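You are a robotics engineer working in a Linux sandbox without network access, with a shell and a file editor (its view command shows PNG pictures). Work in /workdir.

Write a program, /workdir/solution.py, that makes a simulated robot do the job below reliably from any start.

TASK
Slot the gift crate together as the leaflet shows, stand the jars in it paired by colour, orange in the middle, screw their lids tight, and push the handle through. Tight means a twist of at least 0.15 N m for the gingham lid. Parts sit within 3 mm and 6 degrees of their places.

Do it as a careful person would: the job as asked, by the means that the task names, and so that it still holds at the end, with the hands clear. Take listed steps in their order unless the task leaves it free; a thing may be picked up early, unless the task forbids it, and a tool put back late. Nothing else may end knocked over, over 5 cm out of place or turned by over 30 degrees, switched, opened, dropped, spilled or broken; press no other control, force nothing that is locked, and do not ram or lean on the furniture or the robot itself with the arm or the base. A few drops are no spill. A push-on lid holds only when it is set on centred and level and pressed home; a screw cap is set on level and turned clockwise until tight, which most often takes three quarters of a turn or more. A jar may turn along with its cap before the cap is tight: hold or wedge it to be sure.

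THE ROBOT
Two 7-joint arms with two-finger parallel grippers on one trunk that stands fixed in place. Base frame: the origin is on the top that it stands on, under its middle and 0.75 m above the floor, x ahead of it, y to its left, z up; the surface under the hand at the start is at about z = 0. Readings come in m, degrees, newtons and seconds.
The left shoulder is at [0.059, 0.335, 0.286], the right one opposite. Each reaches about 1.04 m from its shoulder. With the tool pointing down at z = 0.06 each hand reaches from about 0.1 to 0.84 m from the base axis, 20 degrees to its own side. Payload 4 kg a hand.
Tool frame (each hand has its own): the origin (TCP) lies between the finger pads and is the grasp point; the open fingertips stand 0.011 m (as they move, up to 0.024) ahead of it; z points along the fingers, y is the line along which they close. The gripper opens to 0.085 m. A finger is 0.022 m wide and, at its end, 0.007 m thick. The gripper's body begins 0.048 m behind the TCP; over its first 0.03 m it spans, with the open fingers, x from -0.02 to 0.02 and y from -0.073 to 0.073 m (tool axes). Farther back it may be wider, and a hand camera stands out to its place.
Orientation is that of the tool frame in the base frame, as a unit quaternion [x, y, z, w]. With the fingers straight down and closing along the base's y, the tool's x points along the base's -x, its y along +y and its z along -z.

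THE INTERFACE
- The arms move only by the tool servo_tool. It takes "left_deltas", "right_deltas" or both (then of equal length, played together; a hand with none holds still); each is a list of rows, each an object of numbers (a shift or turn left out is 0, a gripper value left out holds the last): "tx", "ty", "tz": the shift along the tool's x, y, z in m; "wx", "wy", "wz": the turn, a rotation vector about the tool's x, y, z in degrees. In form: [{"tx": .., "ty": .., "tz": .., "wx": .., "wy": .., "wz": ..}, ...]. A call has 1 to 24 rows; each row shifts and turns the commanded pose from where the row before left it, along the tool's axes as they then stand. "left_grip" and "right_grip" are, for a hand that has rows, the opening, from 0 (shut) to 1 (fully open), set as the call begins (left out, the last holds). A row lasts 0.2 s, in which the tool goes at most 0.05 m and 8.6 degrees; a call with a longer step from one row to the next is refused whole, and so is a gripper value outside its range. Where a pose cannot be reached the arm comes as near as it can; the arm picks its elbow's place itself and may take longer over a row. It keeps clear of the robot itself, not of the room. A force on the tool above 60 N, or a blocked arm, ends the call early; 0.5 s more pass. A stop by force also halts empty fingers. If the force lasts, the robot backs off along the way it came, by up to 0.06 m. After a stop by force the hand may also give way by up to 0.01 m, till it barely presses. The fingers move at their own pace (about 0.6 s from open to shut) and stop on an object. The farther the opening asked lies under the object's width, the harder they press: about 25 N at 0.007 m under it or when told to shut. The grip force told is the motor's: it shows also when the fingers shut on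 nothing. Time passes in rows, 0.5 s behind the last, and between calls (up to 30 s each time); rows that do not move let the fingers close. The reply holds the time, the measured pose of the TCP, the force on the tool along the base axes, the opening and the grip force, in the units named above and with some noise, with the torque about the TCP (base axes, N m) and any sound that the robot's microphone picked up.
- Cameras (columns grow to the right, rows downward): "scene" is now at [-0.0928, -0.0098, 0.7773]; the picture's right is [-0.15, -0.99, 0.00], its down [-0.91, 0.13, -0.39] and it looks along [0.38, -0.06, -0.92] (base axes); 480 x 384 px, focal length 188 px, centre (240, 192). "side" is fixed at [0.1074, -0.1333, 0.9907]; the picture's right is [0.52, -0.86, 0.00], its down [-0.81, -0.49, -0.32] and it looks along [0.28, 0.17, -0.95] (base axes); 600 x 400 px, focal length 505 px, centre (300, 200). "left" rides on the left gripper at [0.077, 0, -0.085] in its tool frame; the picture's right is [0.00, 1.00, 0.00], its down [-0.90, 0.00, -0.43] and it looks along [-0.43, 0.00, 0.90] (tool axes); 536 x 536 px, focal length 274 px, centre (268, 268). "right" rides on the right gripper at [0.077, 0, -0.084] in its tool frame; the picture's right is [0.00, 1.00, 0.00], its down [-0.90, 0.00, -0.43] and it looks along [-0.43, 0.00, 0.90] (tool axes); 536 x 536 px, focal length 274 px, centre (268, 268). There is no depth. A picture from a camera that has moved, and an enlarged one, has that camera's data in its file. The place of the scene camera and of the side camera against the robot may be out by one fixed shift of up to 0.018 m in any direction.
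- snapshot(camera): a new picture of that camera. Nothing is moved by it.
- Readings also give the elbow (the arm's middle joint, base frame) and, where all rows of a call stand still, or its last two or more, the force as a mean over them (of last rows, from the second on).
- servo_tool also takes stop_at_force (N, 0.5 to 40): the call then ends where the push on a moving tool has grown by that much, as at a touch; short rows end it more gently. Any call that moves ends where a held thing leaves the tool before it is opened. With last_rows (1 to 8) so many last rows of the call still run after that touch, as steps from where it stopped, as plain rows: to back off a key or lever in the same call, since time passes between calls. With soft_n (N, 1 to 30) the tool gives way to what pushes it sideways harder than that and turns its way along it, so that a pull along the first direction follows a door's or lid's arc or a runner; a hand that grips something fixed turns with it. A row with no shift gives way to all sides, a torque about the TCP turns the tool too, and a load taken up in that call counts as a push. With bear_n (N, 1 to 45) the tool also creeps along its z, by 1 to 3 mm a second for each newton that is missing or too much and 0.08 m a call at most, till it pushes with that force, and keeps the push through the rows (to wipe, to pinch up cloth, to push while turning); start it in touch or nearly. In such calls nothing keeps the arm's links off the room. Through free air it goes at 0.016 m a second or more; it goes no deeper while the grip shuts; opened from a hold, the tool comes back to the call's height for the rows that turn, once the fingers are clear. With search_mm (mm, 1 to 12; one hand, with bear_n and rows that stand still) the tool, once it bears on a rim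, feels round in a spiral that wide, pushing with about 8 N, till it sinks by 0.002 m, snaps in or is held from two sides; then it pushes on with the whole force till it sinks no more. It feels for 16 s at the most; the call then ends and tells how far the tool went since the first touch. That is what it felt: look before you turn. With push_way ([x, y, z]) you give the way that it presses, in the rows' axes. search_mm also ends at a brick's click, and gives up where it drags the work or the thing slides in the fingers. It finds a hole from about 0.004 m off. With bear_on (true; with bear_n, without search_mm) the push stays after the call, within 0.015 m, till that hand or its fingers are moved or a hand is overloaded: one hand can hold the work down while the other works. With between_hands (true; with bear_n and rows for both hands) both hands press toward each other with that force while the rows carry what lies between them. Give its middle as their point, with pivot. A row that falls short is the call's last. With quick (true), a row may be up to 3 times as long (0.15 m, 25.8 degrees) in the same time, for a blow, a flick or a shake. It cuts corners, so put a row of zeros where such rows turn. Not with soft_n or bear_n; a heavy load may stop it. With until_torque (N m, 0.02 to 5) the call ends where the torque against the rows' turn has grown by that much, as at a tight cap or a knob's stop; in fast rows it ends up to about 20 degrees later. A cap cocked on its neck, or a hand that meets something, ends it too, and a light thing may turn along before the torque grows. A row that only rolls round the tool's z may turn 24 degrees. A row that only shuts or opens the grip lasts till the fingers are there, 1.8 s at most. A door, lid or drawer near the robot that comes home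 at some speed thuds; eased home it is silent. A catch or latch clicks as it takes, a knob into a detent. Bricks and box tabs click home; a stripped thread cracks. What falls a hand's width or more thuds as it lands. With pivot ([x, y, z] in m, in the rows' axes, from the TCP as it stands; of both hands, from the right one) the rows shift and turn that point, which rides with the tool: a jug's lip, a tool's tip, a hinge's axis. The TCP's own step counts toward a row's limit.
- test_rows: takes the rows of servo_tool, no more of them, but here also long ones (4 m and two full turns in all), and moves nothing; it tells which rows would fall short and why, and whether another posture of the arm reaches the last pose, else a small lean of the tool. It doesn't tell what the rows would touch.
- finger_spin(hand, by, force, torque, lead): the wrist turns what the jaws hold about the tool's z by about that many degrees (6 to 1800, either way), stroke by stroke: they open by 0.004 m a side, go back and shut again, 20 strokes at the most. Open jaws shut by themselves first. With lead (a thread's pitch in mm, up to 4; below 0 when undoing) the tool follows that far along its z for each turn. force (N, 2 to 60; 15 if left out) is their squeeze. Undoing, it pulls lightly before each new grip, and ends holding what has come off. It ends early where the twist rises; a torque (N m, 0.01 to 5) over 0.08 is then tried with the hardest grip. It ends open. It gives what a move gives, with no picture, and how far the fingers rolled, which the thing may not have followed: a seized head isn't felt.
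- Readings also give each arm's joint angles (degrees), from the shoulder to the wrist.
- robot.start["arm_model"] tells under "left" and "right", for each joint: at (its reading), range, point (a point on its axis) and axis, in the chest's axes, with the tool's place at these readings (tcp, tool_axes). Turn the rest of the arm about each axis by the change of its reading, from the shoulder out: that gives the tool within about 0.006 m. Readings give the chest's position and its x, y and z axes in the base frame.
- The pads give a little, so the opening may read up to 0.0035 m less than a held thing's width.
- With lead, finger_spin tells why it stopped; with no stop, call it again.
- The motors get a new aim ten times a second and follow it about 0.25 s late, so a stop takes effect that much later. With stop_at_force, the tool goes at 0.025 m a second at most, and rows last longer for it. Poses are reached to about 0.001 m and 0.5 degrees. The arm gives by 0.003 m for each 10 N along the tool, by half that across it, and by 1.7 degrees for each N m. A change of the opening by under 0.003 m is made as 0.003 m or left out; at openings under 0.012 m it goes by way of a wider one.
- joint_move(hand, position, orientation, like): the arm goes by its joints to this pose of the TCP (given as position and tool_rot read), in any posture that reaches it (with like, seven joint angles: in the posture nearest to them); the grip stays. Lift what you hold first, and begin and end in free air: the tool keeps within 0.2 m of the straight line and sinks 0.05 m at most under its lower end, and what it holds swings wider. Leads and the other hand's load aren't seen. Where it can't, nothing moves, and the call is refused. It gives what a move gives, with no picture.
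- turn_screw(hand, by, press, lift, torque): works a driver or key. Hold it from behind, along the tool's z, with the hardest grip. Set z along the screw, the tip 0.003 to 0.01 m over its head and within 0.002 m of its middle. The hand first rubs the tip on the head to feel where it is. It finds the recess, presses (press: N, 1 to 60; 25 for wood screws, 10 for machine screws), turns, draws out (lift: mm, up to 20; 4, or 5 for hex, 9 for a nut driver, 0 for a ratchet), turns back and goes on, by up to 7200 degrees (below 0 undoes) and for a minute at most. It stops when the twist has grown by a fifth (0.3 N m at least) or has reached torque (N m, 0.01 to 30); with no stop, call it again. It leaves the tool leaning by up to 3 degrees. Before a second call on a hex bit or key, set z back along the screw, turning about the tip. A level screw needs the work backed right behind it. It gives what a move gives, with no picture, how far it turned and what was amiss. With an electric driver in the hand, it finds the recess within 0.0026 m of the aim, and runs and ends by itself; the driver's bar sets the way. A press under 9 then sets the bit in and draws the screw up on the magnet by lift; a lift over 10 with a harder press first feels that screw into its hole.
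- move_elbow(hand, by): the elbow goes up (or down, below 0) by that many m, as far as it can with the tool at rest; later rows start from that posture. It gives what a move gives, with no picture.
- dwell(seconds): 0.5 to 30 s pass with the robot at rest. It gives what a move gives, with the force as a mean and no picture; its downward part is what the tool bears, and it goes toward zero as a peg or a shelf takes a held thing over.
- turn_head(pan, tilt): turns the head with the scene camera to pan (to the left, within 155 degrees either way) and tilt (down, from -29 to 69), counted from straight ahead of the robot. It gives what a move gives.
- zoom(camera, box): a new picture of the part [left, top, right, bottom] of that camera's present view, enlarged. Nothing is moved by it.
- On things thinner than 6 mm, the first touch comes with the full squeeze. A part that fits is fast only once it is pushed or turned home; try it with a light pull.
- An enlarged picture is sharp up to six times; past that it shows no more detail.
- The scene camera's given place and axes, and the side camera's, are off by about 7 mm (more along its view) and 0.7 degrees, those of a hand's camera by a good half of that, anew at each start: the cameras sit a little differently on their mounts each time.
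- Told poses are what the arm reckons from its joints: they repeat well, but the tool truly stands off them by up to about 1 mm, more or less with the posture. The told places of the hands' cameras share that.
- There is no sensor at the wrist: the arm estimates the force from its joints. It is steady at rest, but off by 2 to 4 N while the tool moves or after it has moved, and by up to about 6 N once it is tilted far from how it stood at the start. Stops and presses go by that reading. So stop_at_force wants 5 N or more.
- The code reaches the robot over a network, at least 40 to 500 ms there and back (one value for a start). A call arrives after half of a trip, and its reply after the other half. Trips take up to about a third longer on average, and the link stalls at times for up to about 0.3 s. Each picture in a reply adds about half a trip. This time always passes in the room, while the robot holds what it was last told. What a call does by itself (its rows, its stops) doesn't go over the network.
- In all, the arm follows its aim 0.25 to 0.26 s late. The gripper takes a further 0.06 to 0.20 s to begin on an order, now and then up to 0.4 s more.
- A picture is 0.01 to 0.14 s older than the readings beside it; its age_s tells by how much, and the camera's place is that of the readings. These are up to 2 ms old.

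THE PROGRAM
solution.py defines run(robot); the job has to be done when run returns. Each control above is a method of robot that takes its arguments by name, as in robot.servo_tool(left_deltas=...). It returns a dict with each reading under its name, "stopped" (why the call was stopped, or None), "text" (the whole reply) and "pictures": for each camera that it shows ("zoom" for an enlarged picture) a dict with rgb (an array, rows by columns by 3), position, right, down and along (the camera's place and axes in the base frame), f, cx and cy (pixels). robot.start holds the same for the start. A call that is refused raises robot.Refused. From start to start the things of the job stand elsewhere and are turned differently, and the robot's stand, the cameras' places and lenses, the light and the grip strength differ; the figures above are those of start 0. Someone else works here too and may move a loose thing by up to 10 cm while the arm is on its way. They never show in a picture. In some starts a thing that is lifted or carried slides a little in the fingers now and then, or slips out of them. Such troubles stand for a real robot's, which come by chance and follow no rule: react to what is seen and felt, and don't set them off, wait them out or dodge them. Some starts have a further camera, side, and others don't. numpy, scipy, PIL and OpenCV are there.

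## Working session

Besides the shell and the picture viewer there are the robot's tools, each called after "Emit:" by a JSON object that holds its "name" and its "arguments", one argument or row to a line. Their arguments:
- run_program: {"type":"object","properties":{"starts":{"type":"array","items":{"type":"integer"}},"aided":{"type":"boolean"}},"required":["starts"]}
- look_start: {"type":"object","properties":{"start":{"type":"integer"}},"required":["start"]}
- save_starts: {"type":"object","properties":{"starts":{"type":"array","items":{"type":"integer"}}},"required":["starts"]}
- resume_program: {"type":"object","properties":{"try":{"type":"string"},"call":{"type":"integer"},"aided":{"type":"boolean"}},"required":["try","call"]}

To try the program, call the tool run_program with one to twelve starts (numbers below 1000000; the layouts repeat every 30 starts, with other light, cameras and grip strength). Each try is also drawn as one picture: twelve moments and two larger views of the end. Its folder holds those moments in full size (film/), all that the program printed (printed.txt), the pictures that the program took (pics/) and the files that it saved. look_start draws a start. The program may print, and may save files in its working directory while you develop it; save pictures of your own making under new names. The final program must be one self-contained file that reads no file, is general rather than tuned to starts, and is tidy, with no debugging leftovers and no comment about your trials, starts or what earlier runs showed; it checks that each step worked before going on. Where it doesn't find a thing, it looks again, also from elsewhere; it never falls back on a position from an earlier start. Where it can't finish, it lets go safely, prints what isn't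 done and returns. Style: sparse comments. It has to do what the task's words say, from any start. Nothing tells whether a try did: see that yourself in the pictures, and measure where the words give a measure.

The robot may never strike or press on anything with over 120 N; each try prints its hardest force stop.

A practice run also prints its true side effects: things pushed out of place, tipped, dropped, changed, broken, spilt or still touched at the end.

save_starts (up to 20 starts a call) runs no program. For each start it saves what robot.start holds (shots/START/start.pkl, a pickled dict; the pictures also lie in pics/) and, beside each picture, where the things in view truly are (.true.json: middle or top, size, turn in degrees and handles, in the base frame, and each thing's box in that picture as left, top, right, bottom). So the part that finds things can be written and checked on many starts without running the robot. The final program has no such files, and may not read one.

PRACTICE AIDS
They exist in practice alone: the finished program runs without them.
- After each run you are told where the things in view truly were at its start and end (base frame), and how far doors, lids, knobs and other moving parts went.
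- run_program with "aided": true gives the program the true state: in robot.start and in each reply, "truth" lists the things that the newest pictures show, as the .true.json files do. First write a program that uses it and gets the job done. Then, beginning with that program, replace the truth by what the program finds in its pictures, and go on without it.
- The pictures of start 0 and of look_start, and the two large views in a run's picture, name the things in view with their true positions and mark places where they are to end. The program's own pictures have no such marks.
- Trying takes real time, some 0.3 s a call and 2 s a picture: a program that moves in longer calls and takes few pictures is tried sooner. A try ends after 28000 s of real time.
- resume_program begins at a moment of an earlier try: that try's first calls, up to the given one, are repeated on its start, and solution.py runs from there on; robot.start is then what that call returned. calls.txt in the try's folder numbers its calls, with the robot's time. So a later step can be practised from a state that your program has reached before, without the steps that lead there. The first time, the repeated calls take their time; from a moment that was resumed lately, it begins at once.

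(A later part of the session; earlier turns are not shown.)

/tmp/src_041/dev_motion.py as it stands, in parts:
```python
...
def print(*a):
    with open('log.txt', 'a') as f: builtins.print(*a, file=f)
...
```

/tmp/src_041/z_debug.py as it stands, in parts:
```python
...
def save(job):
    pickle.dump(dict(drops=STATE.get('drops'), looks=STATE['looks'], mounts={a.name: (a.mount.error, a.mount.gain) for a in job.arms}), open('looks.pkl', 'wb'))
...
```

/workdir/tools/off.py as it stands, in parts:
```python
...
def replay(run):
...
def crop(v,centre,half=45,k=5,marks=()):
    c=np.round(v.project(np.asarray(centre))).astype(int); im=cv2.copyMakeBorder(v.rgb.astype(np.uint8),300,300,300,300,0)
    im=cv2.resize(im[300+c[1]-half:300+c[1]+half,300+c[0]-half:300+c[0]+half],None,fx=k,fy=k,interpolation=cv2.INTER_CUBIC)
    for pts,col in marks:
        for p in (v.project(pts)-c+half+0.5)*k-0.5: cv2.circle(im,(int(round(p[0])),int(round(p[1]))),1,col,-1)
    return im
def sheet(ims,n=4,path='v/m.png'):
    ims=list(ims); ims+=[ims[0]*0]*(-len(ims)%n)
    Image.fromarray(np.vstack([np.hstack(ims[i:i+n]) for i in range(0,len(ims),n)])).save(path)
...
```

Emit:
{"name": "run_program", "arguments": {
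  "starts": [120,121,122,123,124,125,126,127]
}}

```text
start 120: the program ran to its end; ended at 2093 s after 1155 calls; force stops 0; side effects: none; picture: runs/041_start120/film.png
truly, at the start (base frame, m): crate end middle [0.348, 0.22, 0.072], turned -90.0 degrees; crate side middle [0.515, 0.27, 0.028], turned -90.0 degrees; short divider middle [0.21, 0.05, 0.015], turned -120.0 degrees; crate end middle [0.292, 0.22, 0.072], turned -90.0 degrees; crate side middle [0.463, 0.27, 0.028], turned -90.0 degrees; short divider middle [0.568, -0.056, 0.004], turned -87.0 degrees; long divider middle [0.224, 0.283, 0.009], turned -76.0 degrees; little cherry jam jar middle [0.513, -0.17, 0.035], turned -90.0 degrees; little cherry jam jar middle [0.437, -0.25, 0.035], turned -90.0 degrees; little apricot jam jar middle [0.513, -0.25, 0.035], turned -90.0 degrees; little apricot jam jar middle [0.437, -0.33, 0.035], turned -90.0 degrees; little grape jam jar middle [0.513, -0.33, 0.035], turned -90.0 degrees; little grape jam jar middle [0.437, -0.17, 0.035], turned -90.0 degrees; crate handle middle [0.515, 0.0, 0.023], turned 0.0 degrees; gingham lid middle [0.361, -0.17, 0.015], turned -90.0 degrees; gingham lid middle [0.194, -0.117, 0.006], turned -24.0 degrees
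truly, at the end (base frame, m): crate end middle [0.339, -0.085, 0.073], turned -180.0 degrees; crate side middle [0.283, -0.001, 0.04], turned -90.0 degrees; short divider middle [0.34, -0.029, 0.036], turned -1.0 degrees; crate end middle [0.34, 0.083, 0.073], turned -180.0 degrees; crate side middle [0.396, -0.001, 0.04], turned -90.0 degrees; short divider middle [0.339, 0.027, 0.036], turned 0.0 degrees; long divider middle [0.34, -0.001, 0.036], turned -89.0 degrees; little cherry jam jar middle [0.311, 0.056, 0.047], turned -1.0 degrees; little cherry jam jar middle [0.369, 0.055, 0.047], turned -88.0 degrees; little apricot jam jar middle [0.367, 0.001, 0.047], turned 3.0 degrees; little apricot jam jar middle [0.312, 0.001, 0.047], turned 0.0 degrees; little grape jam jar middle [0.369, -0.057, 0.047], turned -180.0 degrees; little grape jam jar middle [0.311, -0.056, 0.047], turned 1.0 degrees; crate handle middle [0.34, -0.001, 0.12], turned 34.0 degrees; gingham lid middle [0.312, 0.001, 0.071], turned -15.0 degrees; gingham lid middle [0.311, 0.056, 0.071], turned -76.0 degrees
long divider: the right arm was stopped: the held thing left the tool (forced)
cherry jar: the right arm was stopped: the held thing left the tool (forced)
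grape jar: the right arm was stopped: the held thing left the tool (forced)
grape jar: the right arm was stopped: the held thing left the tool (forced)
cherry lid: the left arm was stopped: the held thing left the tool (forced)
The crate is packed.

start 121: the program ran to its end; ended at 458 s after 257 calls; force stops 0; side effects: none; picture: runs/041_start121/film.png
truly, at the start (base frame, m): crate end middle [0.348, 0.22, 0.072], turned -90.0 degrees; crate side middle [0.515, 0.27, 0.028], turned -90.0 degrees; short divider middle [0.455, 0.07, 0.024], turned -90.0 degrees; crate end middle [0.292, 0.22, 0.072], turned -90.0 degrees; crate side middle [0.463, 0.27, 0.028], turned -90.0 degrees; short divider middle [0.455, -0.07, 0.024], turned -90.0 degrees; long divider middle [0.408, 0.27, 0.024], turned -90.0 degrees; little cherry jam jar middle [0.513, -0.17, 0.035], turned -90.0 degrees; little cherry jam jar middle [0.437, -0.25, 0.035], turned -90.0 degrees; little apricot jam jar middle [0.513, -0.25, 0.035], turned -90.0 degrees; little apricot jam jar middle [0.437, -0.33, 0.035], turned -90.0 degrees; little grape jam jar middle [0.57, -0.338, 0.031], turned -118.0 degrees; little grape jam jar middle [0.437, -0.17, 0.035], turned -90.0 degrees; crate handle middle [0.515, 0.0, 0.023], turned 0.0 degrees; gingham lid middle [0.361, -0.17, 0.015], turned -90.0 degrees; gingham lid middle [0.185, -0.085, 0.006], turned -119.0 degrees
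truly, at the end (base frame, m): crate end middle [0.34, -0.084, 0.073], turned -180.0 degrees; crate side middle [0.515, 0.27, 0.028], turned -90.0 degrees; short divider middle [0.455, 0.07, 0.024], turned -90.0 degrees; crate end middle [0.283, 0.194, 0.054], turned -90.0 degrees; crate side middle [0.463, 0.27, 0.028], turned -90.0 degrees; short divider middle [0.455, -0.07, 0.024], turned -90.0 degrees; long divider middle [0.408, 0.27, 0.024], turned -90.0 degrees; little cherry jam jar middle [0.513, -0.17, 0.035], turned -90.0 degrees; little cherry jam jar middle [0.437, -0.25, 0.035], turned -90.0 degrees; little apricot jam jar middle [0.513, -0.25, 0.035], turned -90.0 degrees; little apricot jam jar middle [0.437, -0.33, 0.035], turned -90.0 degrees; little grape jam jar middle [0.57, -0.338, 0.031], turned -118.0 degrees; little grape jam jar middle [0.437, -0.17, 0.035], turned -90.0 degrees; crate handle middle [0.515, 0.0, 0.023], turned 0.0 degrees; gingham lid middle [0.361, -0.17, 0.015], turned -90.0 degrees; gingham lid middle [0.185, -0.085, 0.006], turned -119.0 degrees
end: the left arm was stopped: the held thing left the tool (forced)
end: the end was not gripped
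end: the end was not gripped
end: the end is not where it was
end: the end is out of reach
end: the end is out of reach
end: the end is out of reach
end: the end is out of reach
end: the end is out of reach
end: the end is out of reach
end: the end is out of reach
end: the end is out of reach
end: the end is out of reach
end: the end is out of reach
Stopped: the end would not go in
Not done: end, side, side, long divider, short divider, short divider, cherry jar, cherry jar, apricot jar, apricot jar, grape jar, grape jar, cherry lid, cherry lid, apricot lid, apricot lid, grape lid, grape lid, handle

start 122: the program ran to its end; ended at 1125 s after 567 calls; force stops 0; side effects: none; picture: runs/041_start122/film.png
truly, at the start (base frame, m): crate end middle [0.348, 0.22, 0.072], turned -90.0 degrees; crate side middle [0.515, 0.27, 0.028], turned -90.0 degrees; short divider middle [0.207, 0.137, 0.015], turned 98.0 degrees; crate end middle [0.292, 0.22, 0.072], turned -90.0 degrees; crate side middle [0.463, 0.27, 0.028], turned -90.0 degrees; short divider middle [0.455, -0.07, 0.024], turned -90.0 degrees; long divider middle [0.408, 0.27, 0.024], turned -90.0 degrees; little cherry jam jar middle [0.535, -0.19, 0.035], turned 116.0 degrees; little cherry jam jar middle [0.437, -0.25, 0.035], turned -90.0 degrees; little apricot jam jar middle [0.612, -0.32, 0.026], turned -132.0 degrees; little apricot jam jar middle [0.437, -0.33, 0.035], turned -90.0 degrees; little grape jam jar middle [0.513, -0.33, 0.035], turned -90.0 degrees; little grape jam jar middle [0.437, -0.17, 0.035], turned -90.0 degrees; crate handle middle [0.515, 0.0, 0.023], turned 0.0 degrees; gingham lid middle [0.361, -0.17, 0.015], turned -90.0 degrees; gingham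 lid middle [0.256, -0.157, 0.015], turned 28.0 degrees
truly, at the end (base frame, m): crate end middle [0.34, -0.087, 0.073], turned 180.0 degrees; crate side middle [0.284, 0.0, 0.04], turned -90.0 degrees; short divider middle [0.341, 0.028, 0.036], turned -180.0 degrees; crate end middle [0.341, 0.084, 0.073], turned 180.0 degrees; crate side middle [0.397, -0.001, 0.04], turned -90.0 degrees; short divider middle [0.339, -0.028, 0.036], turned -178.0 degrees; long divider middle [0.34, 0.0, 0.036], turned -92.0 degrees; little cherry jam jar middle [0.312, 0.054, 0.047], turned 88.0 degrees; little cherry jam jar middle [0.369, 0.055, 0.047], turned 179.0 degrees; little apricot jam jar middle [0.313, 0.0, 0.047], turned 92.0 degrees; little apricot jam jar middle [0.369, 0.0, 0.047], turned -90.0 degrees; little grape jam jar middle [0.368, -0.055, 0.069], turned 55.0 degrees; little grape jam jar middle [0.445, -0.249, 0.035], turned -151.0 degrees; crate handle middle [0.466, 0.062, 0.015], turned 36.0 degrees; gingham lid middle [0.361, -0.17, 0.015], turned -90.0 degrees; gingham lid middle [0.256, -0.157, 0.015], turned 28.0 degrees
cherry jar: the right arm was stopped: the held thing left the tool (forced)
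apricot jar: the right arm was stopped: the held thing left the tool (forced)
grape jar: the right arm was stopped: the held thing left the tool (forced)
grape jar: the jar is out of the fingers' reach
grape jar: the jar is out of the fingers' reach
grape jar: the jar is out of the fingers' reach
grape jar: the jar is out of the fingers' reach
grape jar: the jar is out of the fingers' reach
grape jar: the jar was set down for a new grip
grape jar: the jar is out of the fingers' reach
grape jar: the jar was set down for a new grip
grape jar: the jar is out of the fingers' reach
Stopped: the grape jar would not go in
Not done: grape jar, grape jar, cherry lid, cherry lid, apricot lid, apricot lid, grape lid, grape lid, handle

start 123: the program ran to its end; ended at 2949 s after 1032 calls; force stops 0; side effects: gc grape1 on the floor; picture: runs/041_start123/film.png
truly, at the start (base frame, m): crate end middle [0.348, 0.22, 0.072], turned -90.0 degrees; crate side middle [0.515, 0.27, 0.028], turned -90.0 degrees; short divider middle [0.227, 0.051, 0.015], turned -72.0 degrees; crate end middle [0.292, 0.22, 0.072], turned -90.0 degrees; crate side middle [0.463, 0.27, 0.028], turned -90.0 degrees; short divider middle [0.455, -0.07, 0.024], turned -90.0 degrees; long divider middle [0.408, 0.27, 0.024], turned -90.0 degrees; little cherry jam jar middle [0.522, -0.184, 0.035], turned 3.0 degrees; little cherry jam jar middle [0.437, -0.25, 0.035], turned -90.0 degrees; little apricot jam jar middle [0.507, -0.259, 0.035], turned 92.0 degrees; little apricot jam jar middle [0.437, -0.33, 0.035], turned -90.0 degrees; little grape jam jar middle [0.513, -0.33, 0.035], turned -90.0 degrees; little grape jam jar middle [0.437, -0.17, 0.035], turned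 -90.0 degrees; crate handle middle [0.515, 0.0, 0.023], turned 0.0 degrees; gingham lid middle [0.361, -0.17, 0.015], turned -90.0 degrees; gingham lid middle [0.207, -0.107, 0.006], turned 61.0 degrees
truly, at the end (base frame, m): crate end middle [0.34, 0.084, 0.073], turned 180.0 degrees; crate side middle [0.284, 0.0, 0.04], turned -90.0 degrees; short divider middle [0.341, 0.028, 0.036], turned 180.0 degrees; crate end middle [0.34, -0.084, 0.073], turned 180.0 degrees; crate side middle [0.396, -0.001, 0.04], turned -90.0 degrees; short divider middle [0.341, -0.028, 0.036], turned 180.0 degrees; long divider middle [0.342, 0.0, 0.036], turned 90.0 degrees; little cherry jam jar middle [0.312, 0.056, 0.047], turned 0.0 degrees; little cherry jam jar middle [0.369, 0.055, 0.047], turned -89.0 degrees; little apricot jam jar middle [0.369, 0.001, 0.047], turned 91.0 degrees; little apricot jam jar middle [0.314, -0.001, 0.047], turned 88.0 degrees; little grape jam jar middle [0.777, -0.613, -0.728], turned 2.0 degrees; little grape jam jar middle [0.369, -0.055, 0.047], turned 179.0 degrees; crate handle middle [0.515, 0.0, 0.023], turned 0.0 degrees; gingham lid middle [0.361, -0.17, 0.015], turned -90.0 degrees; gingham lid middle [0.207, -0.107, 0.006], turned 61.0 degrees
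side: the left arm was stopped: the held thing left the tool (forced)
long divider: the left arm was stopped: the held thing left the tool (forced)
apricot jar: the right arm was stopped: the held thing left the tool (forced)
grape jar: the right arm was stopped: the held thing left the tool (forced)
grape jar: no grape jar is to be found
grape jar: no grape jar is to be found
grape jar: no grape jar is to be found
grape jar: no grape jar is to be found
grape jar: no grape jar is to be found
grape jar: no grape jar is to be found
grape jar: no grape jar is to be found
grape jar: no grape jar is to be found
grape jar: no grape jar is to be found
grape jar: no grape jar is to be found
Stopped: the grape jar would not go in
Not done: grape jar, cherry lid, cherry lid, apricot lid, apricot lid, grape lid, grape lid, handle

start 124: the program ran to its end; ended at 699 s after 304 calls; force stops 0; side effects: gc side2 is still touched; picture: runs/041_start124/film.png
truly, at the start (base frame, m): crate end middle [0.348, 0.22, 0.072], turned -90.0 degrees; crate side middle [0.515, 0.27, 0.028], turned -90.0 degrees; short divider middle [0.455, 0.07, 0.024], turned -90.0 degrees; crate end middle [0.292, 0.22, 0.072], turned -90.0 degrees; crate side middle [0.463, 0.27, 0.028], turned -90.0 degrees; short divider middle [0.455, -0.07, 0.024], turned -90.0 degrees; long divider middle [0.408, 0.27, 0.024], turned -90.0 degrees; little cherry jam jar middle [0.513, -0.17, 0.035], turned -90.0 degrees; little cherry jam jar middle [0.437, -0.25, 0.035], turned -90.0 degrees; little apricot jam jar middle [0.533, -0.238, 0.035], turned -67.0 degrees; little apricot jam jar middle [0.437, -0.33, 0.035], turned -90.0 degrees; little grape jam jar middle [0.513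, -0.33, 0.035], turned -90.0 degrees; little grape jam jar middle [0.437, -0.17, 0.035], turned -90.0 degrees; crate handle middle [0.515, 0.0, 0.023], turned 0.0 degrees; gingham lid middle [0.36, -0.155, 0.015], turned -143.0 degrees; gingham lid middle [0.196, -0.176, 0.006], turned 12.0 degrees
truly, at the end (base frame, m): crate end middle [0.337, -0.075, 0.073], turned 12.0 degrees; crate side middle [0.265, -0.004, 0.041], turned -78.0 degrees; short divider middle [0.455, 0.07, 0.024], turned -90.0 degrees; crate end middle [0.299, 0.091, 0.079], turned -168.0 degrees; crate side middle [0.385, 0.087, 0.063], turned -91.0 degrees; short divider middle [0.455, -0.07, 0.024], turned -90.0 degrees; long divider middle [0.408, 0.27, 0.024], turned -90.0 degrees; little cherry jam jar middle [0.513, -0.17, 0.035], turned -90.0 degrees; little cherry jam jar middle [0.437, -0.25, 0.035], turned -90.0 degrees; little apricot jam jar middle [0.533, -0.238, 0.035], turned -67.0 degrees; little apricot jam jar middle [0.437, -0.33, 0.035], turned -90.0 degrees; little grape jam jar middle [0.513, -0.33, 0.035], turned -90.0 degrees; little grape jam jar middle [0.437, -0.17, 0.035], turned -90.0 degrees; crate handle middle [0.515, 0.0, 0.023], turned 0.0 degrees; gingham lid middle [0.36, -0.155, 0.015], turned -143.0 degrees; gingham lid middle [0.196, -0.176, 0.006], turned 12.0 degrees
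side: the left arm was stopped: the held thing left the tool (forced)
side: the left arm was stopped: the held thing left the tool (forced)
side: the side is out of reach
side: the side is out of reach
side: the side is out of reach
side: the side is out of reach
side: the side is out of reach
side: the side is out of reach
side: the side is out of reach
side: the right arm was stopped: out of reach
side: the right arm was stopped: out of reach
Stopped: the side would not go in
Not done: side, long divider, short divider, short divider, cherry jar, cherry jar, apricot jar, apricot jar, grape jar, grape jar, cherry lid, cherry lid, apricot lid, apricot lid, grape lid, grape lid, handle

start 125: the program ran to its end; ended at 2234 s after 1172 calls; force stops 0; side effects: none; picture: runs/041_start125/film.png
truly, at the start (base frame, m): crate end middle [0.348, 0.22, 0.072], turned -90.0 degrees; crate side middle [0.515, 0.27, 0.028], turned -90.0 degrees; short divider middle [0.417, 0.121, 0.024], turned 177.0 degrees; crate end middle [0.292, 0.22, 0.072], turned -90.0 degrees; crate side middle [0.463, 0.27, 0.028], turned -90.0 degrees; short divider middle [0.455, -0.07, 0.024], turned -90.0 degrees; long divider middle [0.408, 0.27, 0.024], turned -90.0 degrees; little cherry jam jar middle [0.514, -0.189, 0.035], turned 79.0 degrees; little cherry jam jar middle [0.437, -0.25, 0.035], turned -90.0 degrees; little apricot jam jar middle [0.513, -0.25, 0.035], turned -90.0 degrees; little apricot jam jar middle [0.437, -0.33, 0.035], turned -90.0 degrees; little grape jam jar middle [0.513, -0.33, 0.035], turned -90.0 degrees; little grape jam jar middle [0.437, -0.17, 0.035], turned -90.0 degrees; crate handle middle [0.515, 0.0, 0.023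], turned 0.0 degrees; gingham lid middle [0.361, -0.17, 0.015], turned -90.0 degrees; gingham lid middle [0.276, -0.142, 0.015], turned -72.0 degrees
truly, at the end (base frame, m): crate end middle [0.336, -0.085, 0.073], turned -2.0 degrees; crate side middle [0.284, 0.001, 0.04], turned -92.0 degrees; short divider middle [0.339, -0.029, 0.036], turned -3.0 degrees; crate end middle [0.343, 0.083, 0.073], turned 178.0 degrees; crate side middle [0.395, -0.003, 0.04], turned -92.0 degrees; short divider middle [0.341, 0.027, 0.036], turned 178.0 degrees; long divider middle [0.34, -0.001, 0.036], turned -92.0 degrees; little cherry jam jar middle [0.312, 0.057, 0.047], turned 87.0 degrees; little cherry jam jar middle [0.371, 0.054, 0.047], turned -92.0 degrees; little apricot jam jar middle [0.368, 0.0, 0.047], turned -91.0 degrees; little apricot jam jar middle [0.312, 0.002, 0.047], turned 177.0 degrees; little grape jam jar middle [0.367, -0.057, 0.047], turned -92.0 degrees; little grape jam jar middle [0.311, -0.054, 0.047], turned -93.0 degrees; crate handle middle [0.34, -0.001, 0.12], turned 178.0 degrees; gingham lid middle [0.312, 0.057, 0.071], turned -81.0 degrees; gingham lid middle [0.368, 0.0, 0.071], turned -43.0 degrees
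short divider: the left arm was stopped: the held thing left the tool (forced)
cherry jar: the right arm was stopped: the held thing left the tool (forced)
cherry jar: the right arm was stopped: the held thing left the tool (forced)
grape jar: the right arm was stopped: the held thing left the tool (forced)
grape lid: the right arm was stopped: the held thing left the tool (forced)
handle: the right arm was stopped: the held thing left the tool (forced)
The crate is packed.

start 126: the program ran to its end; ended at 2491 s after 1258 calls; force stops 0; side effects: none; picture: runs/041_start126/film.png
truly, at the start (base frame, m): crate end middle [0.348, 0.22, 0.072], turned -90.0 degrees; crate side middle [0.515, 0.27, 0.028], turned -90.0 degrees; short divider middle [0.177, 0.142, 0.015], turned 21.0 degrees; crate end middle [0.292, 0.22, 0.072], turned -90.0 degrees; crate side middle [0.463, 0.27, 0.028], turned -90.0 degrees; short divider middle [0.385, -0.122, 0.024], turned 3.0 degrees; long divider middle [0.408, 0.27, 0.024], turned -90.0 degrees; little cherry jam jar middle [0.532, -0.198, 0.035], turned 91.0 degrees; little cherry jam jar middle [0.437, -0.25, 0.035], turned -90.0 degrees; little apricot jam jar middle [0.608, -0.316, 0.026], turned 179.0 degrees; little apricot jam jar middle [0.437, -0.33, 0.035], turned -90.0 degrees; little grape jam jar middle [0.513, -0.33, 0.035], turned -90.0 degrees; little grape jam jar middle [0.437, -0.17, 0.035], turned -90.0 degrees; crate handle middle [0.515, 0.0, 0.023], turned 0.0 degrees; gingham lid middle [0.361, -0.17, 0.015], turned -90.0 degrees; gingham lid middle [0.251, -0.176, 0.015], turned 83.0 degrees
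truly, at the end (base frame, m): crate end middle [0.336, -0.084, 0.073], turned -1.0 degrees; crate side middle [0.282, 0.001, 0.04], turned -92.0 degrees; short divider middle [0.341, 0.028, 0.036], turned 177.0 degrees; crate end middle [0.342, 0.084, 0.073], turned -1.0 degrees; crate side middle [0.395, -0.001, 0.04], turned -92.0 degrees; short divider middle [0.339, -0.028, 0.036], turned 0.0 degrees; long divider middle [0.34, 0.0, 0.036], turned 88.0 degrees; little cherry jam jar middle [0.311, 0.057, 0.047], turned 87.0 degrees; little cherry jam jar middle [0.37, 0.056, 0.047], turned -91.0 degrees; little apricot jam jar middle [0.312, 0.001, 0.047], turned 179.0 degrees; little apricot jam jar middle [0.368, -0.001, 0.047], turned -92.0 degrees; little grape jam jar middle [0.366, -0.056, 0.047], turned -1.0 degrees; little grape jam jar middle [0.309, -0.056, 0.047], turned -93.0 degrees; crate handle middle [0.515, 0.0, 0.023], turned 0.0 degrees; gingham lid middle [0.368, -0.001, 0.071], turned -16.0 degrees; gingham lid middle [0.311, 0.057, 0.071], turned -34.0 degrees
end: the left arm was stopped: the held thing left the tool (forced)
end: the end was not gripped
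end: the end was not gripped
end: the end was not gripped
end: the end was not gripped
end: the end was not gripped
end: the end was not gripped
end: the end was not gripped
end: the end was not gripped
end: the left arm was stopped: the held thing left the tool (forced)
apricot jar: the right arm was stopped: the held thing left the tool (forced)
apricot lid: the right arm was stopped: the held thing left the tool (forced)
apricot lid: the lid is out of the fingers' reach
apricot lid: the lid is out of the fingers' reach
apricot lid: the lid is out of the fingers' reach
apricot lid: the lid is out of the fingers' reach
apricot lid: the lid is out of the fingers' reach
grape lid: the lid was set down for a new grip
grape lid: the lid is out of the fingers' reach
grape lid: the lid was set down for a new grip
grape lid: the lid is out of the fingers' reach
grape lid: the right arm was stopped: the held thing left the tool (forced)
grape lid: the lid was set down for a new grip
grape lid: the lid was set down for a new grip
grape lid: the right arm was stopped: stopped in row 13 (right hand): the held thing left the tool; the commanded pose is now the measured one
grape lid: the lid was set down for a new grip
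grape lid: the lid was set down for a new grip
Stopped: the grape lid would not go in
Not done: grape lid, grape lid, handle

start 127: the program ran to its end; ended at 1020 s after 470 calls; force stops 0; side effects: none; picture: runs/041_start127/film.png
truly, at the start (base frame, m): crate end middle [0.348, 0.22, 0.072], turned -90.0 degrees; crate side middle [0.515, 0.27, 0.028], turned -90.0 degrees; short divider middle [0.455, 0.07, 0.024], turned -90.0 degrees; crate end middle [0.292, 0.22, 0.072], turned -90.0 degrees; crate side middle [0.463, 0.27, 0.028], turned -90.0 degrees; short divider middle [0.455, -0.07, 0.024], turned -90.0 degrees; long divider middle [0.408, 0.27, 0.024], turned -90.0 degrees; little cherry jam jar middle [0.513, -0.162, 0.035], turned -33.0 degrees; little cherry jam jar middle [0.453, -0.226, 0.035], turned 0.0 degrees; little apricot jam jar middle [0.513, -0.25, 0.035], turned -90.0 degrees; little apricot jam jar middle [0.437, -0.33, 0.035], turned -90.0 degrees; little grape jam jar middle [0.577, -0.329, 0.03], turned -165.0 degrees; little grape jam jar middle [0.437, -0.17, 0.035], turned -90.0 degrees; crate handle middle [0.515, 0.0, 0.023], turned 0.0 degrees; gingham lid middle [0.361, -0.17, 0.015], turned -90.0 degrees; gingham lid middle [0.242, -0.194, 0.012], turned -113.0 degrees
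truly, at the end (base frame, m): crate end middle [0.338, -0.087, 0.073], turned 2.0 degrees; crate side middle [0.278, -0.003, 0.04], turned -88.0 degrees; short divider middle [0.335, 0.028, 0.036], turned -176.0 degrees; crate end middle [0.331, 0.083, 0.073], turned -178.0 degrees; crate side middle [0.391, 0.001, 0.04], turned -88.0 degrees; short divider middle [0.335, -0.028, 0.036], turned -177.0 degrees; long divider middle [0.334, 0.0, 0.036], turned 90.0 degrees; little cherry jam jar middle [0.361, 0.057, 0.047], turned -87.0 degrees; little cherry jam jar middle [0.305, 0.054, 0.047], turned 3.0 degrees; little apricot jam jar middle [0.363, 0.003, 0.047], turned -84.0 degrees; little apricot jam jar middle [0.357, -0.052, 0.065], turned -160.0 degrees; little grape jam jar middle [0.577, -0.329, 0.03], turned -165.0 degrees; little grape jam jar middle [0.437, -0.17, 0.035], turned -90.0 degrees; crate handle middle [0.515, 0.0, 0.023], turned 0.0 degrees; gingham lid middle [0.361, -0.17, 0.015], turned -90.0 degrees; gingham lid middle [0.242, -0.194, 0.012], turned -113.0 degrees
side: the side slipped out
long divider: the left arm was stopped: the held thing left the tool (forced)
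apricot jar: the right arm was stopped: the held thing left the tool (forced)
apricot jar: the jar is out of the fingers' reach
apricot jar: the jar is out of the fingers' reach
apricot jar: the jar is out of the fingers' reach
apricot jar: the jar is out of the fingers' reach
apricot jar: the jar is out of the fingers' reach
apricot jar: the jar is out of the fingers' reach
apricot jar: the jar is out of the fingers' reach
apricot jar: the jar is out of the fingers' reach
apricot jar: the jar is out of the fingers' reach
Stopped: the apricot jar would not go in
Not done: apricot jar, grape jar, grape jar, cherry lid, cherry lid, apricot lid, apricot lid, grape lid, grape lid, handle
```

```bash
cd /workdir; ls runs/041_start121/film; for s in 121 122 123 124 126 127; do echo == $s; grep "DROPPING" runs/041_start$s/log.txt | cut -c1-100; done; python3 - <<'EOF'
from PIL import Image
import glob
ims=[]
for s in (121,122,124,126,127):
    im=Image.open(f'/workdir/runs/041_start{s}/film.png'); print(im.size)
    w,h=im.size
    ims.append(im.crop((0,int(h*0.6),w,h)))
W=ims[0].size[0]; H=ims[0].size[1]
out=Image.new('RGB',(W,H*3))
for k,i in enumerate(ims[:3]): out.paste(i,(0,k*H))
out.save('/workdir/v/m.png')
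EOF
```

```text
00_0s.png
01_20s.png
02_41s.png
03_61s.png
04_79s.png
05_128s.png
06_189s.png
07_225s.png
08_268s.png
09_343s.png
10_407s.png
11_458s.png
== 121
65 129 DROPPING end [352.2 192.2 168.5] y89.83 tilt 8
== 122
289 545 DROPPING jar [ 433.4 -224.7   99.2] y0.12 tilt 10
405 770 DROPPING jar [ 521.9 -141.   190.4] y102.79 tilt 6
480 937 DROPPING jar [375.4 -37.  112.8] y91.29 tilt 15
== 123
126 281 DROPPING side [515.4 270.1 142.8] y90.16 tilt 0
216 497 DROPPING long divider [407.9 282.7 111.3] y90.34 tilt 0
419 960 DROPPING jar [378.5 -73.5 190.7] y-67.62 tilt 8
492 1149 DROPPING jar [ 514.5 -330.1   95.9] y0.86 tilt 0
== 124
126 238 DROPPING side [285.4   1.7 120.5] y89.95 tilt 4
188 369 DROPPING side [430.6  57.3 116.2] y91.33 tilt 20
== 126
64 133 DROPPING end [292.8 235.6 134. ] y89.91 tilt 15
297 564 DROPPING end [291.1 182.9 132.1] y110.06 tilt 80
584 1085 DROPPING jar [ 441.5 -337.4  131.9] y0.45 tilt 14
859 1572 DROPPING lid [374.1 -35.3 163.6] y8.37 tilt 6
1102 2065 DROPPING lid [ 384.  -233.4  215.6] y75.55 tilt 10
== 127
225 483 DROPPING long divider [398.  115.  167.9] y112.84 tilt 8
430 910 DROPPING jar [ 397.1 -119.6  191.8] y-50.92 tilt 10
(1280, 1000)
(1280, 1000)
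(1280, 1000)
(1280, 1000)
(1280, 1000)
```

View /workdir/v/m.png

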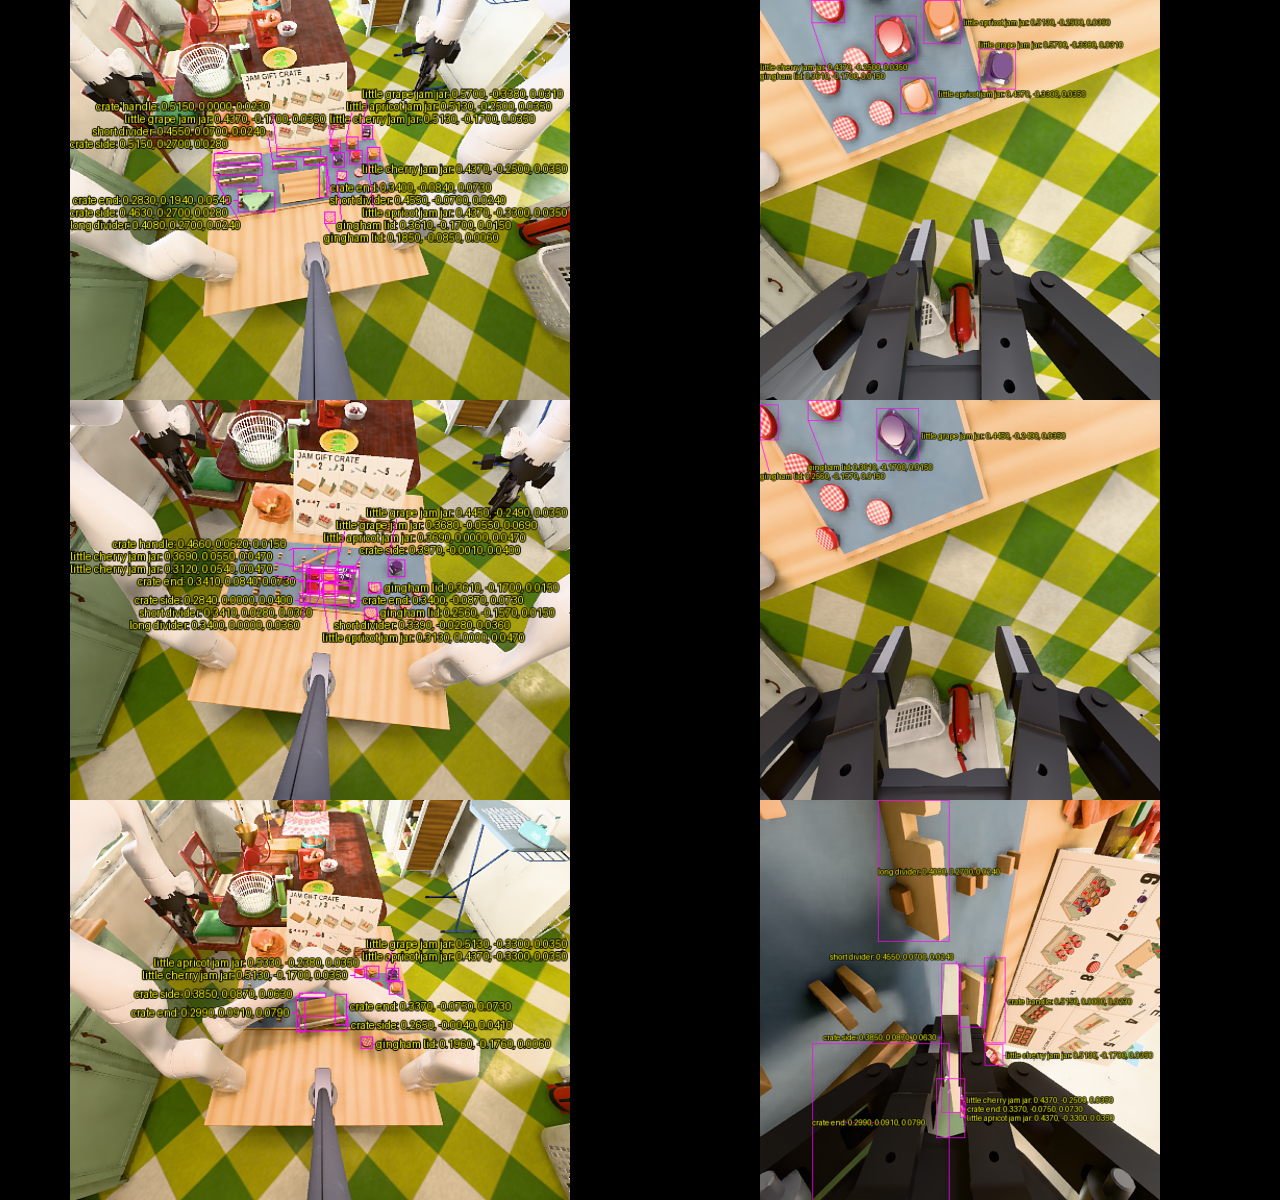

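```bash
cd /workdir && awk '/DROPPING/{p=1} p' runs/041_start121/log.txt | cut -c1-250 | grep -v "held before\|crate 0" | head -48; echo; head -5 runs/041_start121/calls.txt | cut -c1-200
```

```text
65 129 DROPPING end [352.2 192.2 168.5] y89.83 tilt 8
65 133   .. the held thing left the tool (forced)  
65 133 TROUBLE the left arm was stopped: the held thing left the tool (forced)
81 160 found end ((None [0.501 0.448 0.06 ] 0.37 5))
81 160 stock ((end None [0.351 0.219 0.073] 0.62) (side None [0.517 0.269 0.028] 0.85) (side None [0.465 0.269 0.028] 0.84) (handle None [0.516 0.001 0.024] 0.91) (long divider None [0.41  0.269 0.024] 0.82) (short divider None [ 0.456 -0.069  0.024]
81 160 plan direct end 1.603 left [ 0.3527  0.2187  0.1345 89.8613  0.2768  1.6784] 0.022
84 191 seen end [337.1 197.8  66.4] y101.73 tilt 9.5
84 191 plan direct end 4.049 left [  0.3473   0.1985   0.1273 101.8286  -0.7251   9.4781] 0.022
87 197 seen end [335.9 196.7  71.4] y100.50 tilt 10.1
87 197 plan direct end 2.112 left [  0.3466   0.1986   0.1321 100.5083  -1.7463   9.9791] 0.022
91 207 grip end 0.019 0.008
93 210 TROUBLE the end was not gripped
98 215 plan direct end 3.814 right [  0.3466   0.1986   0.1321 -79.4917  -1.7463   9.9791] 0.022
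102 225 seen end [333.9 198.3  72.3] y99.96 tilt 8.3
102 225 plan direct end 3.655 right [  0.3427   0.1996   0.1334 -80.0247  -1.2071   8.1867] 0.022
105 230 seen end [334.2 198.4  71. ] y99.97 tilt 8.4
105 230 plan direct end 3.672 right [  0.3431   0.1998   0.1321 -80.0226  -1.3455   8.3241] 0.022
109 240 grip end 0.0187 0.008
111 244 TROUBLE the end was not gripped
116 249 plan direct end 7.274 left [ 0.3412  0.2123  0.1338 99.0895 10.5368 10.288 ] 0.022
120 258 TROUBLE the end is not where it was
139 292 found end ((None [0.35  0.213 0.072] 0.8 0) (None [0.283 0.193 0.054] 0.8 59))
139 292 stock ((side None [0.517 0.269 0.028] 0.85) (side None [0.465 0.269 0.028] 0.81) (handle None [0.516 0.001 0.024] 0.91) (long divider None [0.41  0.269 0.024] 0.84) (short divider None [ 0.456 -0.069  0.024] 0.89) (short divider None [0.456 0
139 292 plan direct end 4.607 left [ 0.3497  0.2131  0.1337 90.0004  0.      0.    ] 0.022
142 324 seen end [349.7 213.6  72. ] y89.96 tilt 0.0
142 324 plan direct end 4.607 left [ 0.3497  0.2136  0.1337 89.9566  0.      0.    ] 0.022
145 327 seen end [349.7 213.5  72. ] y89.88 tilt 0.0
145 327 plan direct end 4.607 left [ 0.3497  0.2135  0.1337 89.8828  0.      0.    ] 0.022
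149 333 grip end 0.0082 0.008
153 338 held 0.79 end [339.2 -86.4 131.8] y-0.21 tilt 0.3
154 338 side vantage [   0.3393   -0.2244    0.231  -270.       45.        0.    ]
157 345 sighted 0.83 end [338.9 -86.6 131.2] y-0.45 tilt 0.2
161 354 held 0.80 end [340.3 -85.  101.2] y-0.31 tilt 1.1
163 358   .. stopped in row 8 (left hand): the force on the tool changed by as much as was asked; the commanded p  
163 358 lowered 0.07803
163 358 lowered end [339.9 -86.1  73. ] y-0.21 tilt 0.5
169 364 placed 0.76 end [341.4 -85.5  73. ] y0.14 tilt 0.0
169 364 === step 1 end real 448
169 364 plan direct end 21.96 right [  0.2314   0.1865   0.088  -90.3609  -0.5959 -57.8715] 0.022
171 368 test right right hand would fall short: row 10, 11, 12 (row 10: the arm would meet the other arm; short by 0.029 m and 0.0 degrees; another posture of the arm reaches the last pose)
171 368 plan direct end 28.32 right [  0.2298   0.1739   0.089  -97.0138 -14.8691 -56.7903] 0.022
172 368 test right right hand would fall short: row 10, 11, 12 (row 10: the arm would meet the other arm; short by 0.045 m and 0.0 degrees; another posture of the arm reaches the last pose)
172 368 plan direct end 36.17 right [  0.2315   0.2005   0.088  -90.3609  -0.5959 -57.8715] 0.022
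173 368 test right right hand would fall short: row 10, 11, 12 (row 10: the arm would meet the other arm; short by 0.038 m and 0.0 degrees; another posture of the arm reaches the last pose)
173 368 plan direct end 42.85 right [  0.2302   0.2131   0.0889 -83.711   13.6888 -56.9892] 0.022
174 368 test right right hand would fall short: row 10, 11, 12 (row 10: the arm would meet the other arm; short by 0.013 m and 0.0 degrees; another posture of the arm reaches the last pose)
174 368 plan direct end 50.96 right [  0.2314   0.1865   0.088  -90.3609  -0.5959 -57.8715] 0.022
175 368 test right right hand would fall short: row 10, 11, 12 (row 10: the arm would meet the other arm; short by 0.029 m and 0.0 degrees; another posture of the arm reaches the last pose)

1 3.6 s servo_tool
2 7.1 s servo_tool
3 11.1 s servo_tool
4 11.1 s snapshot
5 14.4 s servo_tool
```

```bash
cd /workdir && awk '/DROPPING/{p++} p>=2' runs/041_start124/log.txt | cut -c1-230 | grep -v "held before\|crate 0" | awk '!/ test /||(++n%12==1)' | awk '!/ plan /||(++m%6==1)' | head -60
```

```text
188 369 DROPPING side [430.6  57.3 116.2] y91.33 tilt 20
188 375   .. the held thing left the tool (forced)  
188 375 TROUBLE the left arm was stopped: the held thing left the tool (forced)
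207 406 found side ((None [0.426 0.062 0.024] 0.95 48))
207 406 stock ((handle None [0.515 0.    0.023] 0.9) (long divider None [0.408 0.27  0.024] 0.91) (short divider None [ 0.455 -0.07   0.024] 0.9) (short divider None [0.455 0.07  0.024] 0.91) (jar cherry [ 0.438 -0.25   0.035] 0.8
207 406 plan moved side 54.51 right [  0.4095   0.1335   0.04   -96.5974 -14.205  -47.3002] 0.022
211 446 seen side [425.5  61.4  24.9] y88.96 tilt 49.0
212 446 test right right hand would fall short: row 10 (row 10: the arm would meet the other arm; short by 0.034 m and 0.0 degrees; another posture of the arm reaches the last pose)
216 446 plan moved side 96.83 right [   0.4089    0.1455    0.0415 -102.3394  -27.423   -45.2208] 0.022
217 446 TROUBLE the side is out of reach
227 484 plan moved side 170.5 right [   0.4089    0.1455    0.0415 -102.3394  -27.423   -45.2208] 0.022
228 484 TROUBLE the side is out of reach
231 502 test right right hand would fall short: row 11 (row 11: the arm would meet the other arm; short by 0.069 m and 0.0 degrees; another posture of the arm reaches the last pose)
235 502 plan moved side 239.5 right [   0.4089    0.1455    0.0415 -102.3394  -27.423   -45.2208] 0.022
236 502 TROUBLE the side is out of reach
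243 523 plan moved side 308.5 right [   0.4089    0.1455    0.0415 -102.3394  -27.423   -45.2208] 0.022
244 523 TROUBLE the side is out of reach
247 543 test right right hand would fall short: row 10 (row 10: the arm would meet the other arm; short by 0.032 m and 0.0 degrees; another posture of the arm reaches the last pose)
251 543 plan moved side 377.5 right [   0.4089    0.1455    0.0415 -102.3394  -27.423   -45.2208] 0.022
252 543 TROUBLE the side is out of reach
259 565 plan moved side 446.5 right [   0.4089    0.1455    0.0415 -102.3394  -27.423   -45.2208] 0.022
260 565 TROUBLE the side is out of reach
266 601 seen side [425.4  61.5  24.8] y88.95 tilt 49.0
267 601 test right right hand would fall short: row 10 (row 10: the arm would meet the other arm; short by 0.033 m and 0.0 degrees; another posture of the arm reaches the last pose)
270 601 plan moved side 506.3 right [   0.4085    0.1317    0.0411 -102.3134  -27.5244  -45.286 ] 0.022
272 601 TROUBLE the side is out of reach
280 650 seen side [425.5  61.5  24.9] y88.94 tilt 49.0
285 669 seen side [425.5  61.9  25.1] y88.88 tilt 49.2
289 684 grip side 0.0079 0.008
291 686   .. out of reach  (right hand out of reach, approached as far as the arm can: row 1 (row 1: the arm would meet the other arm; short by 0.004 m and 0.0 degrees))
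291 686 TROUBLE the right arm was stopped: out of reach
292 687   .. out of reach  (right hand out of reach, approached as far as the arm can: row 1 (row 1: the arm would meet the other arm; short by 0.012 m and 0.0 degrees))
293 688   .. out of reach  (right hand out of reach, approached as far as the arm can: row 1 (row 1: the arm would meet the other arm; short by 0.022 m and 0.0 degrees))
294 689   .. out of reach  (right hand out of reach, approached as far as the arm can: row 1 (row 1: the arm would meet the other arm; short by 0.039 m and 0.0 degrees))
296 691   .. out of reach  (right hand out of reach, approached as far as the arm can: row 1 (row 1: the arm would meet the other arm; short by 0.039 m and 0.0 degrees))
296 691 TROUBLE the right arm was stopped: out of reach
297 692   .. out of reach  (right hand out of reach, approached as far as the arm can: row 1 (row 1: the arm would meet the other arm; short by 0.013 m and 0.0 degrees))
298 693   .. out of reach  (right hand out of reach, approached as far as the arm can: row 1 (row 1: the arm would meet the other arm; short by 0.024 m and 0.0 degrees))
299 694   .. out of reach  (right hand out of reach, approached as far as the arm can: row 1 (row 1: the arm would meet the other arm; short by 0.039 m and 0.0 degrees))
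301 696   .. out of reach  (right hand out of reach, approached as far as the arm can: row 1 (row 1: the arm would meet the other arm; short by 0.039 m and 0.0 degrees))
302 697   .. out of reach  (right hand out of reach, approached as far as the arm can: row 1 (row 1: the arm would meet the other arm; short by 0.039 m and 0.0 degrees))
304 698   .. out of reach  (right hand out of reach, approached as far as the arm can: row 1 (row 1: the arm would meet the other arm; short by 0.039 m and 0.0 degrees))
304 698 === end real 933 cpu 286 MB 229
```

```bash
cd /workdir && for s in 122 127; do tac runs/041_start$s/log.txt | awk '{print} /DROPPING/{exit}' | tac | grep "found\|seen\|plan\|TROUBLE" | cut -c1-150 | head -9; done; awk '/=== step 15/,0' runs/041_start126/log.txt | grep "found\|seen\|plan\|TROUBLE\|===\|DROPP\|grip" | cut -c1-130 | awk '!/ plan /||(++m%3==1)' | head -70; cat > tools/t3.py <<'EOF'
from off import *
ims=[]
for run,c0,p in (('runs/041_start122',485,[0.368,-0.055,0.069]),('runs/041_start127',435,[0.357,-0.052,0.065]),('runs/041_start126',862,[0.36,-0.04,0.06])):
    vs=[v for v in replay(run) if v.call>c0][1:8:2]
    ims+=[crop(v,p,80,2) for v in vs]
sheet(ims,4)
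EOF
python3 tools/t3.py
```

```text
480 942 TROUBLE the right arm was stopped: the held thing left the tool (forced)
499 976 found jar ((grape [ 0.368 -0.055  0.069] 0.81 73))
499 976 TROUBLE the jar is out of the fingers' reach
504 1008 TROUBLE the jar is out of the fingers' reach
506 1011 TROUBLE the jar is out of the fingers' reach
508 1014 TROUBLE the jar is out of the fingers' reach
510 1017 TROUBLE the jar is out of the fingers' reach
512 1020 plan moved jar 0 right [  0.4383  -0.1727   0.0748 -96.7041   0.       0.    ] 0.05
516 1028 seen jar [ 438.  -172.3   35. ] y-5.13 tilt 0.0
430 917 TROUBLE the right arm was stopped: the held thing left the tool (forced)
449 954 found jar ((apricot [ 0.357 -0.052  0.065] 0.71 80) (apricot [0.606 0.177 0.026] 0.35 4))
449 954 TROUBLE the jar is out of the fingers' reach
454 985 TROUBLE the jar is out of the fingers' reach
456 988 TROUBLE the jar is out of the fingers' reach
458 991 TROUBLE the jar is out of the fingers' reach
460 995 TROUBLE the jar is out of the fingers' reach
462 998 TROUBLE the jar is out of the fingers' reach
464 1001 TROUBLE the jar is out of the fingers' reach
843 1544 === step 15 apricot lid real 1650
843 1544 plan direct lid 31.31 right [   0.2799   -0.3346    0.0374 -135.0542   -6.3579    6.37  ] 0.056
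847 1558 seen lid [ 285.4 -329.5   14.5] y-0.43 tilt 0.0
850 1562 seen lid [ 285.3 -329.5   14.5] y-0.26 tilt 0.0
854 1570 grip lid 0.0408 0.042
859 1572 DROPPING lid [374.1 -35.3 163.6] y8.37 tilt 6
859 1580 TROUBLE the right arm was stopped: the held thing left the tool (forced)
878 1610 found lid ((None [ 0.348 -0.039  0.072] 0.65 133) (None [ 0.224 -0.411  0.007] 0.37 13))
878 1610 TROUBLE the lid is out of the fingers' reach
883 1637 TROUBLE the lid is out of the fingers' reach
885 1642 TROUBLE the lid is out of the fingers' reach
887 1647 TROUBLE the lid is out of the fingers' reach
889 1652 TROUBLE the lid is out of the fingers' reach
891 1658 plan direct lid 43.13 right [  0.3621  -0.1698   0.0375 -29.9929   0.       0.    ] 0.056
894 1668 seen lid [ 360.6 -169.3   14.5] y-0.28 tilt 0.0
897 1674 seen lid [ 360.7 -169.4   14.5] y-0.12 tilt 0.0
901 1684 grip lid 0.042 0.042
954 1770 === step 16 apricot lid real 1858
954 1770 plan direct lid 41.83 right [   0.3604   -0.2498    0.0375 -195.0291   -0.       -0.    ] 0.056
957 1780 seen lid [ 360.5 -249.5   14.5] y-0.22 tilt 0.0
960 1785 seen lid [ 360.4 -249.5   14.5] y-0.16 tilt 0.0
964 1794 grip lid 0.0416 0.042
1029 1894 === step 17 grape lid real 1970
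1029 1894 plan moved lid 12.92 right [   0.2382   -0.258     0.0324 -181.8426    0.8187   20.1186] 0.056
1033 1904 seen lid [ 240.9 -258.2   12.3] y178.12 tilt 18.8
1036 1909 seen lid [ 241.2 -257.7   12.6] y178.09 tilt 18.5
1040 1915 grip lid 0.0424 0.042
1050 1936 TROUBLE the lid was set down for a new grip
1056 1947 TROUBLE the lid is out of the fingers' reach
1058 1952 plan moved lid 40.12 right [   0.3949   -0.2349    0.0384 -119.9909    0.2322   -0.1346] 0.056
1061 1964 seen lid [ 394.8 -234.7   14.5] y121.66 tilt 0.0
1064 1977 seen lid [ 394.8 -234.7   14.5] y121.64 tilt 0.0
1068 1992 grip lid 0.0424 0.042
1078 2007 TROUBLE the lid was set down for a new grip
1083 2014 TROUBLE the lid is out of the fingers' reach
1085 2020 plan moved lid 40.09 right [   0.3996   -0.2362    0.0384 -120.3541    0.0989   -0.0591] 0.056
1088 2032 seen lid [ 399.2 -235.6   14.5] y89.89 tilt 0.0
1091 2043 seen lid [ 399.1 -235.8   14.5] y89.96 tilt 0.0
1095 2060 grip lid 0.0412 0.042
1102 2065 DROPPING lid [ 384.  -233.4  215.6] y75.55 tilt 10
1102 2071 TROUBLE the right arm was stopped: the held thing left the tool (forced)
1121 2103 found lid ((None [ 0.38  -0.236  0.015] 0.85 0))
1121 2103 plan moved lid 40.56 right [   0.3803   -0.2364    0.0375 -135.4867   -0.        0.    ] 0.056
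1124 2131 seen lid [ 380.1 -236.2   14.5] y60.09 tilt 0.0
1127 2142 seen lid [ 403.1 -189.7   14.5] y68.32 tilt 0.0
1130 2155 seen lid [ 403.1 -189.7   14.5] y68.40 tilt 0.0
1130 2155 plan moved lid 0.5625 right [   0.4031   -0.1897    0.0375 -126.6045    0.        0.    ] 0.056
1134 2172 grip lid 0.0416 0.042
1144 2187 TROUBLE the lid was set down for a new grip
1152 2208 seen lid [ 391.2 -233.    14.5] y44.38 tilt 0.0
1155 2219 seen lid [ 391.  -233.3   14.5] y44.74 tilt 0.0
1155 2219 plan moved lid 0.5625 right [   0.391    -0.2333    0.0375 -120.2611   -0.       -0.    ] 0.056
1159 2235 grip lid 0.0412 0.042
1169 2250 TROUBLE the lid was set down for a new grip
1177 2267 seen lid [ 391.  -237.1   14.5] y15.61 tilt 0.0
1180 2278 seen lid [ 390.8 -237.    14.5] y15.64 tilt 0.0
1180 2278 plan moved lid 0.5625 right [   0.3908   -0.237     0.0375 -194.3619   -0.        0.    ] 0.056
1184 2294 grip lid 0.0412 0.042
1189 2304 TROUBLE the right arm was stopped: stopped in row 13 (right hand): the held thing left the tool; the commanded pose is n
1206 2337 found lid ((None [ 0.379 -0.23   0.015] 0.87 0))
1210 2366 seen lid [ 378.6 -229.6   14.5] y35.01 tilt 0.0
1214 2383 seen lid [ 378.6 -229.7   14.5] y35.09 tilt 0.0
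1214 2383 plan moved lid 0.5625 right [  0.3786  -0.2297   0.0375 -24.9075  -0.       0.    ] 0.056
1218 2399 grip lid 0.0412 0.042
1228 2414 TROUBLE the lid was set down for a new grip
1237 2440 seen lid [ 390.5 -235.1   14.5] y-89.33 tilt 0.0
1240 2452 seen lid [ 390.3 -235.2   14.5] y-89.30 tilt 0.0
1240 2452 plan moved lid 0.5625 right [   0.3903   -0.2352    0.0375 -164.3004   -0.        0.    ] 0.056
1244 2466 grip lid 0.0416 0.042
1254 2484 TROUBLE the lid was set down for a new grip
```

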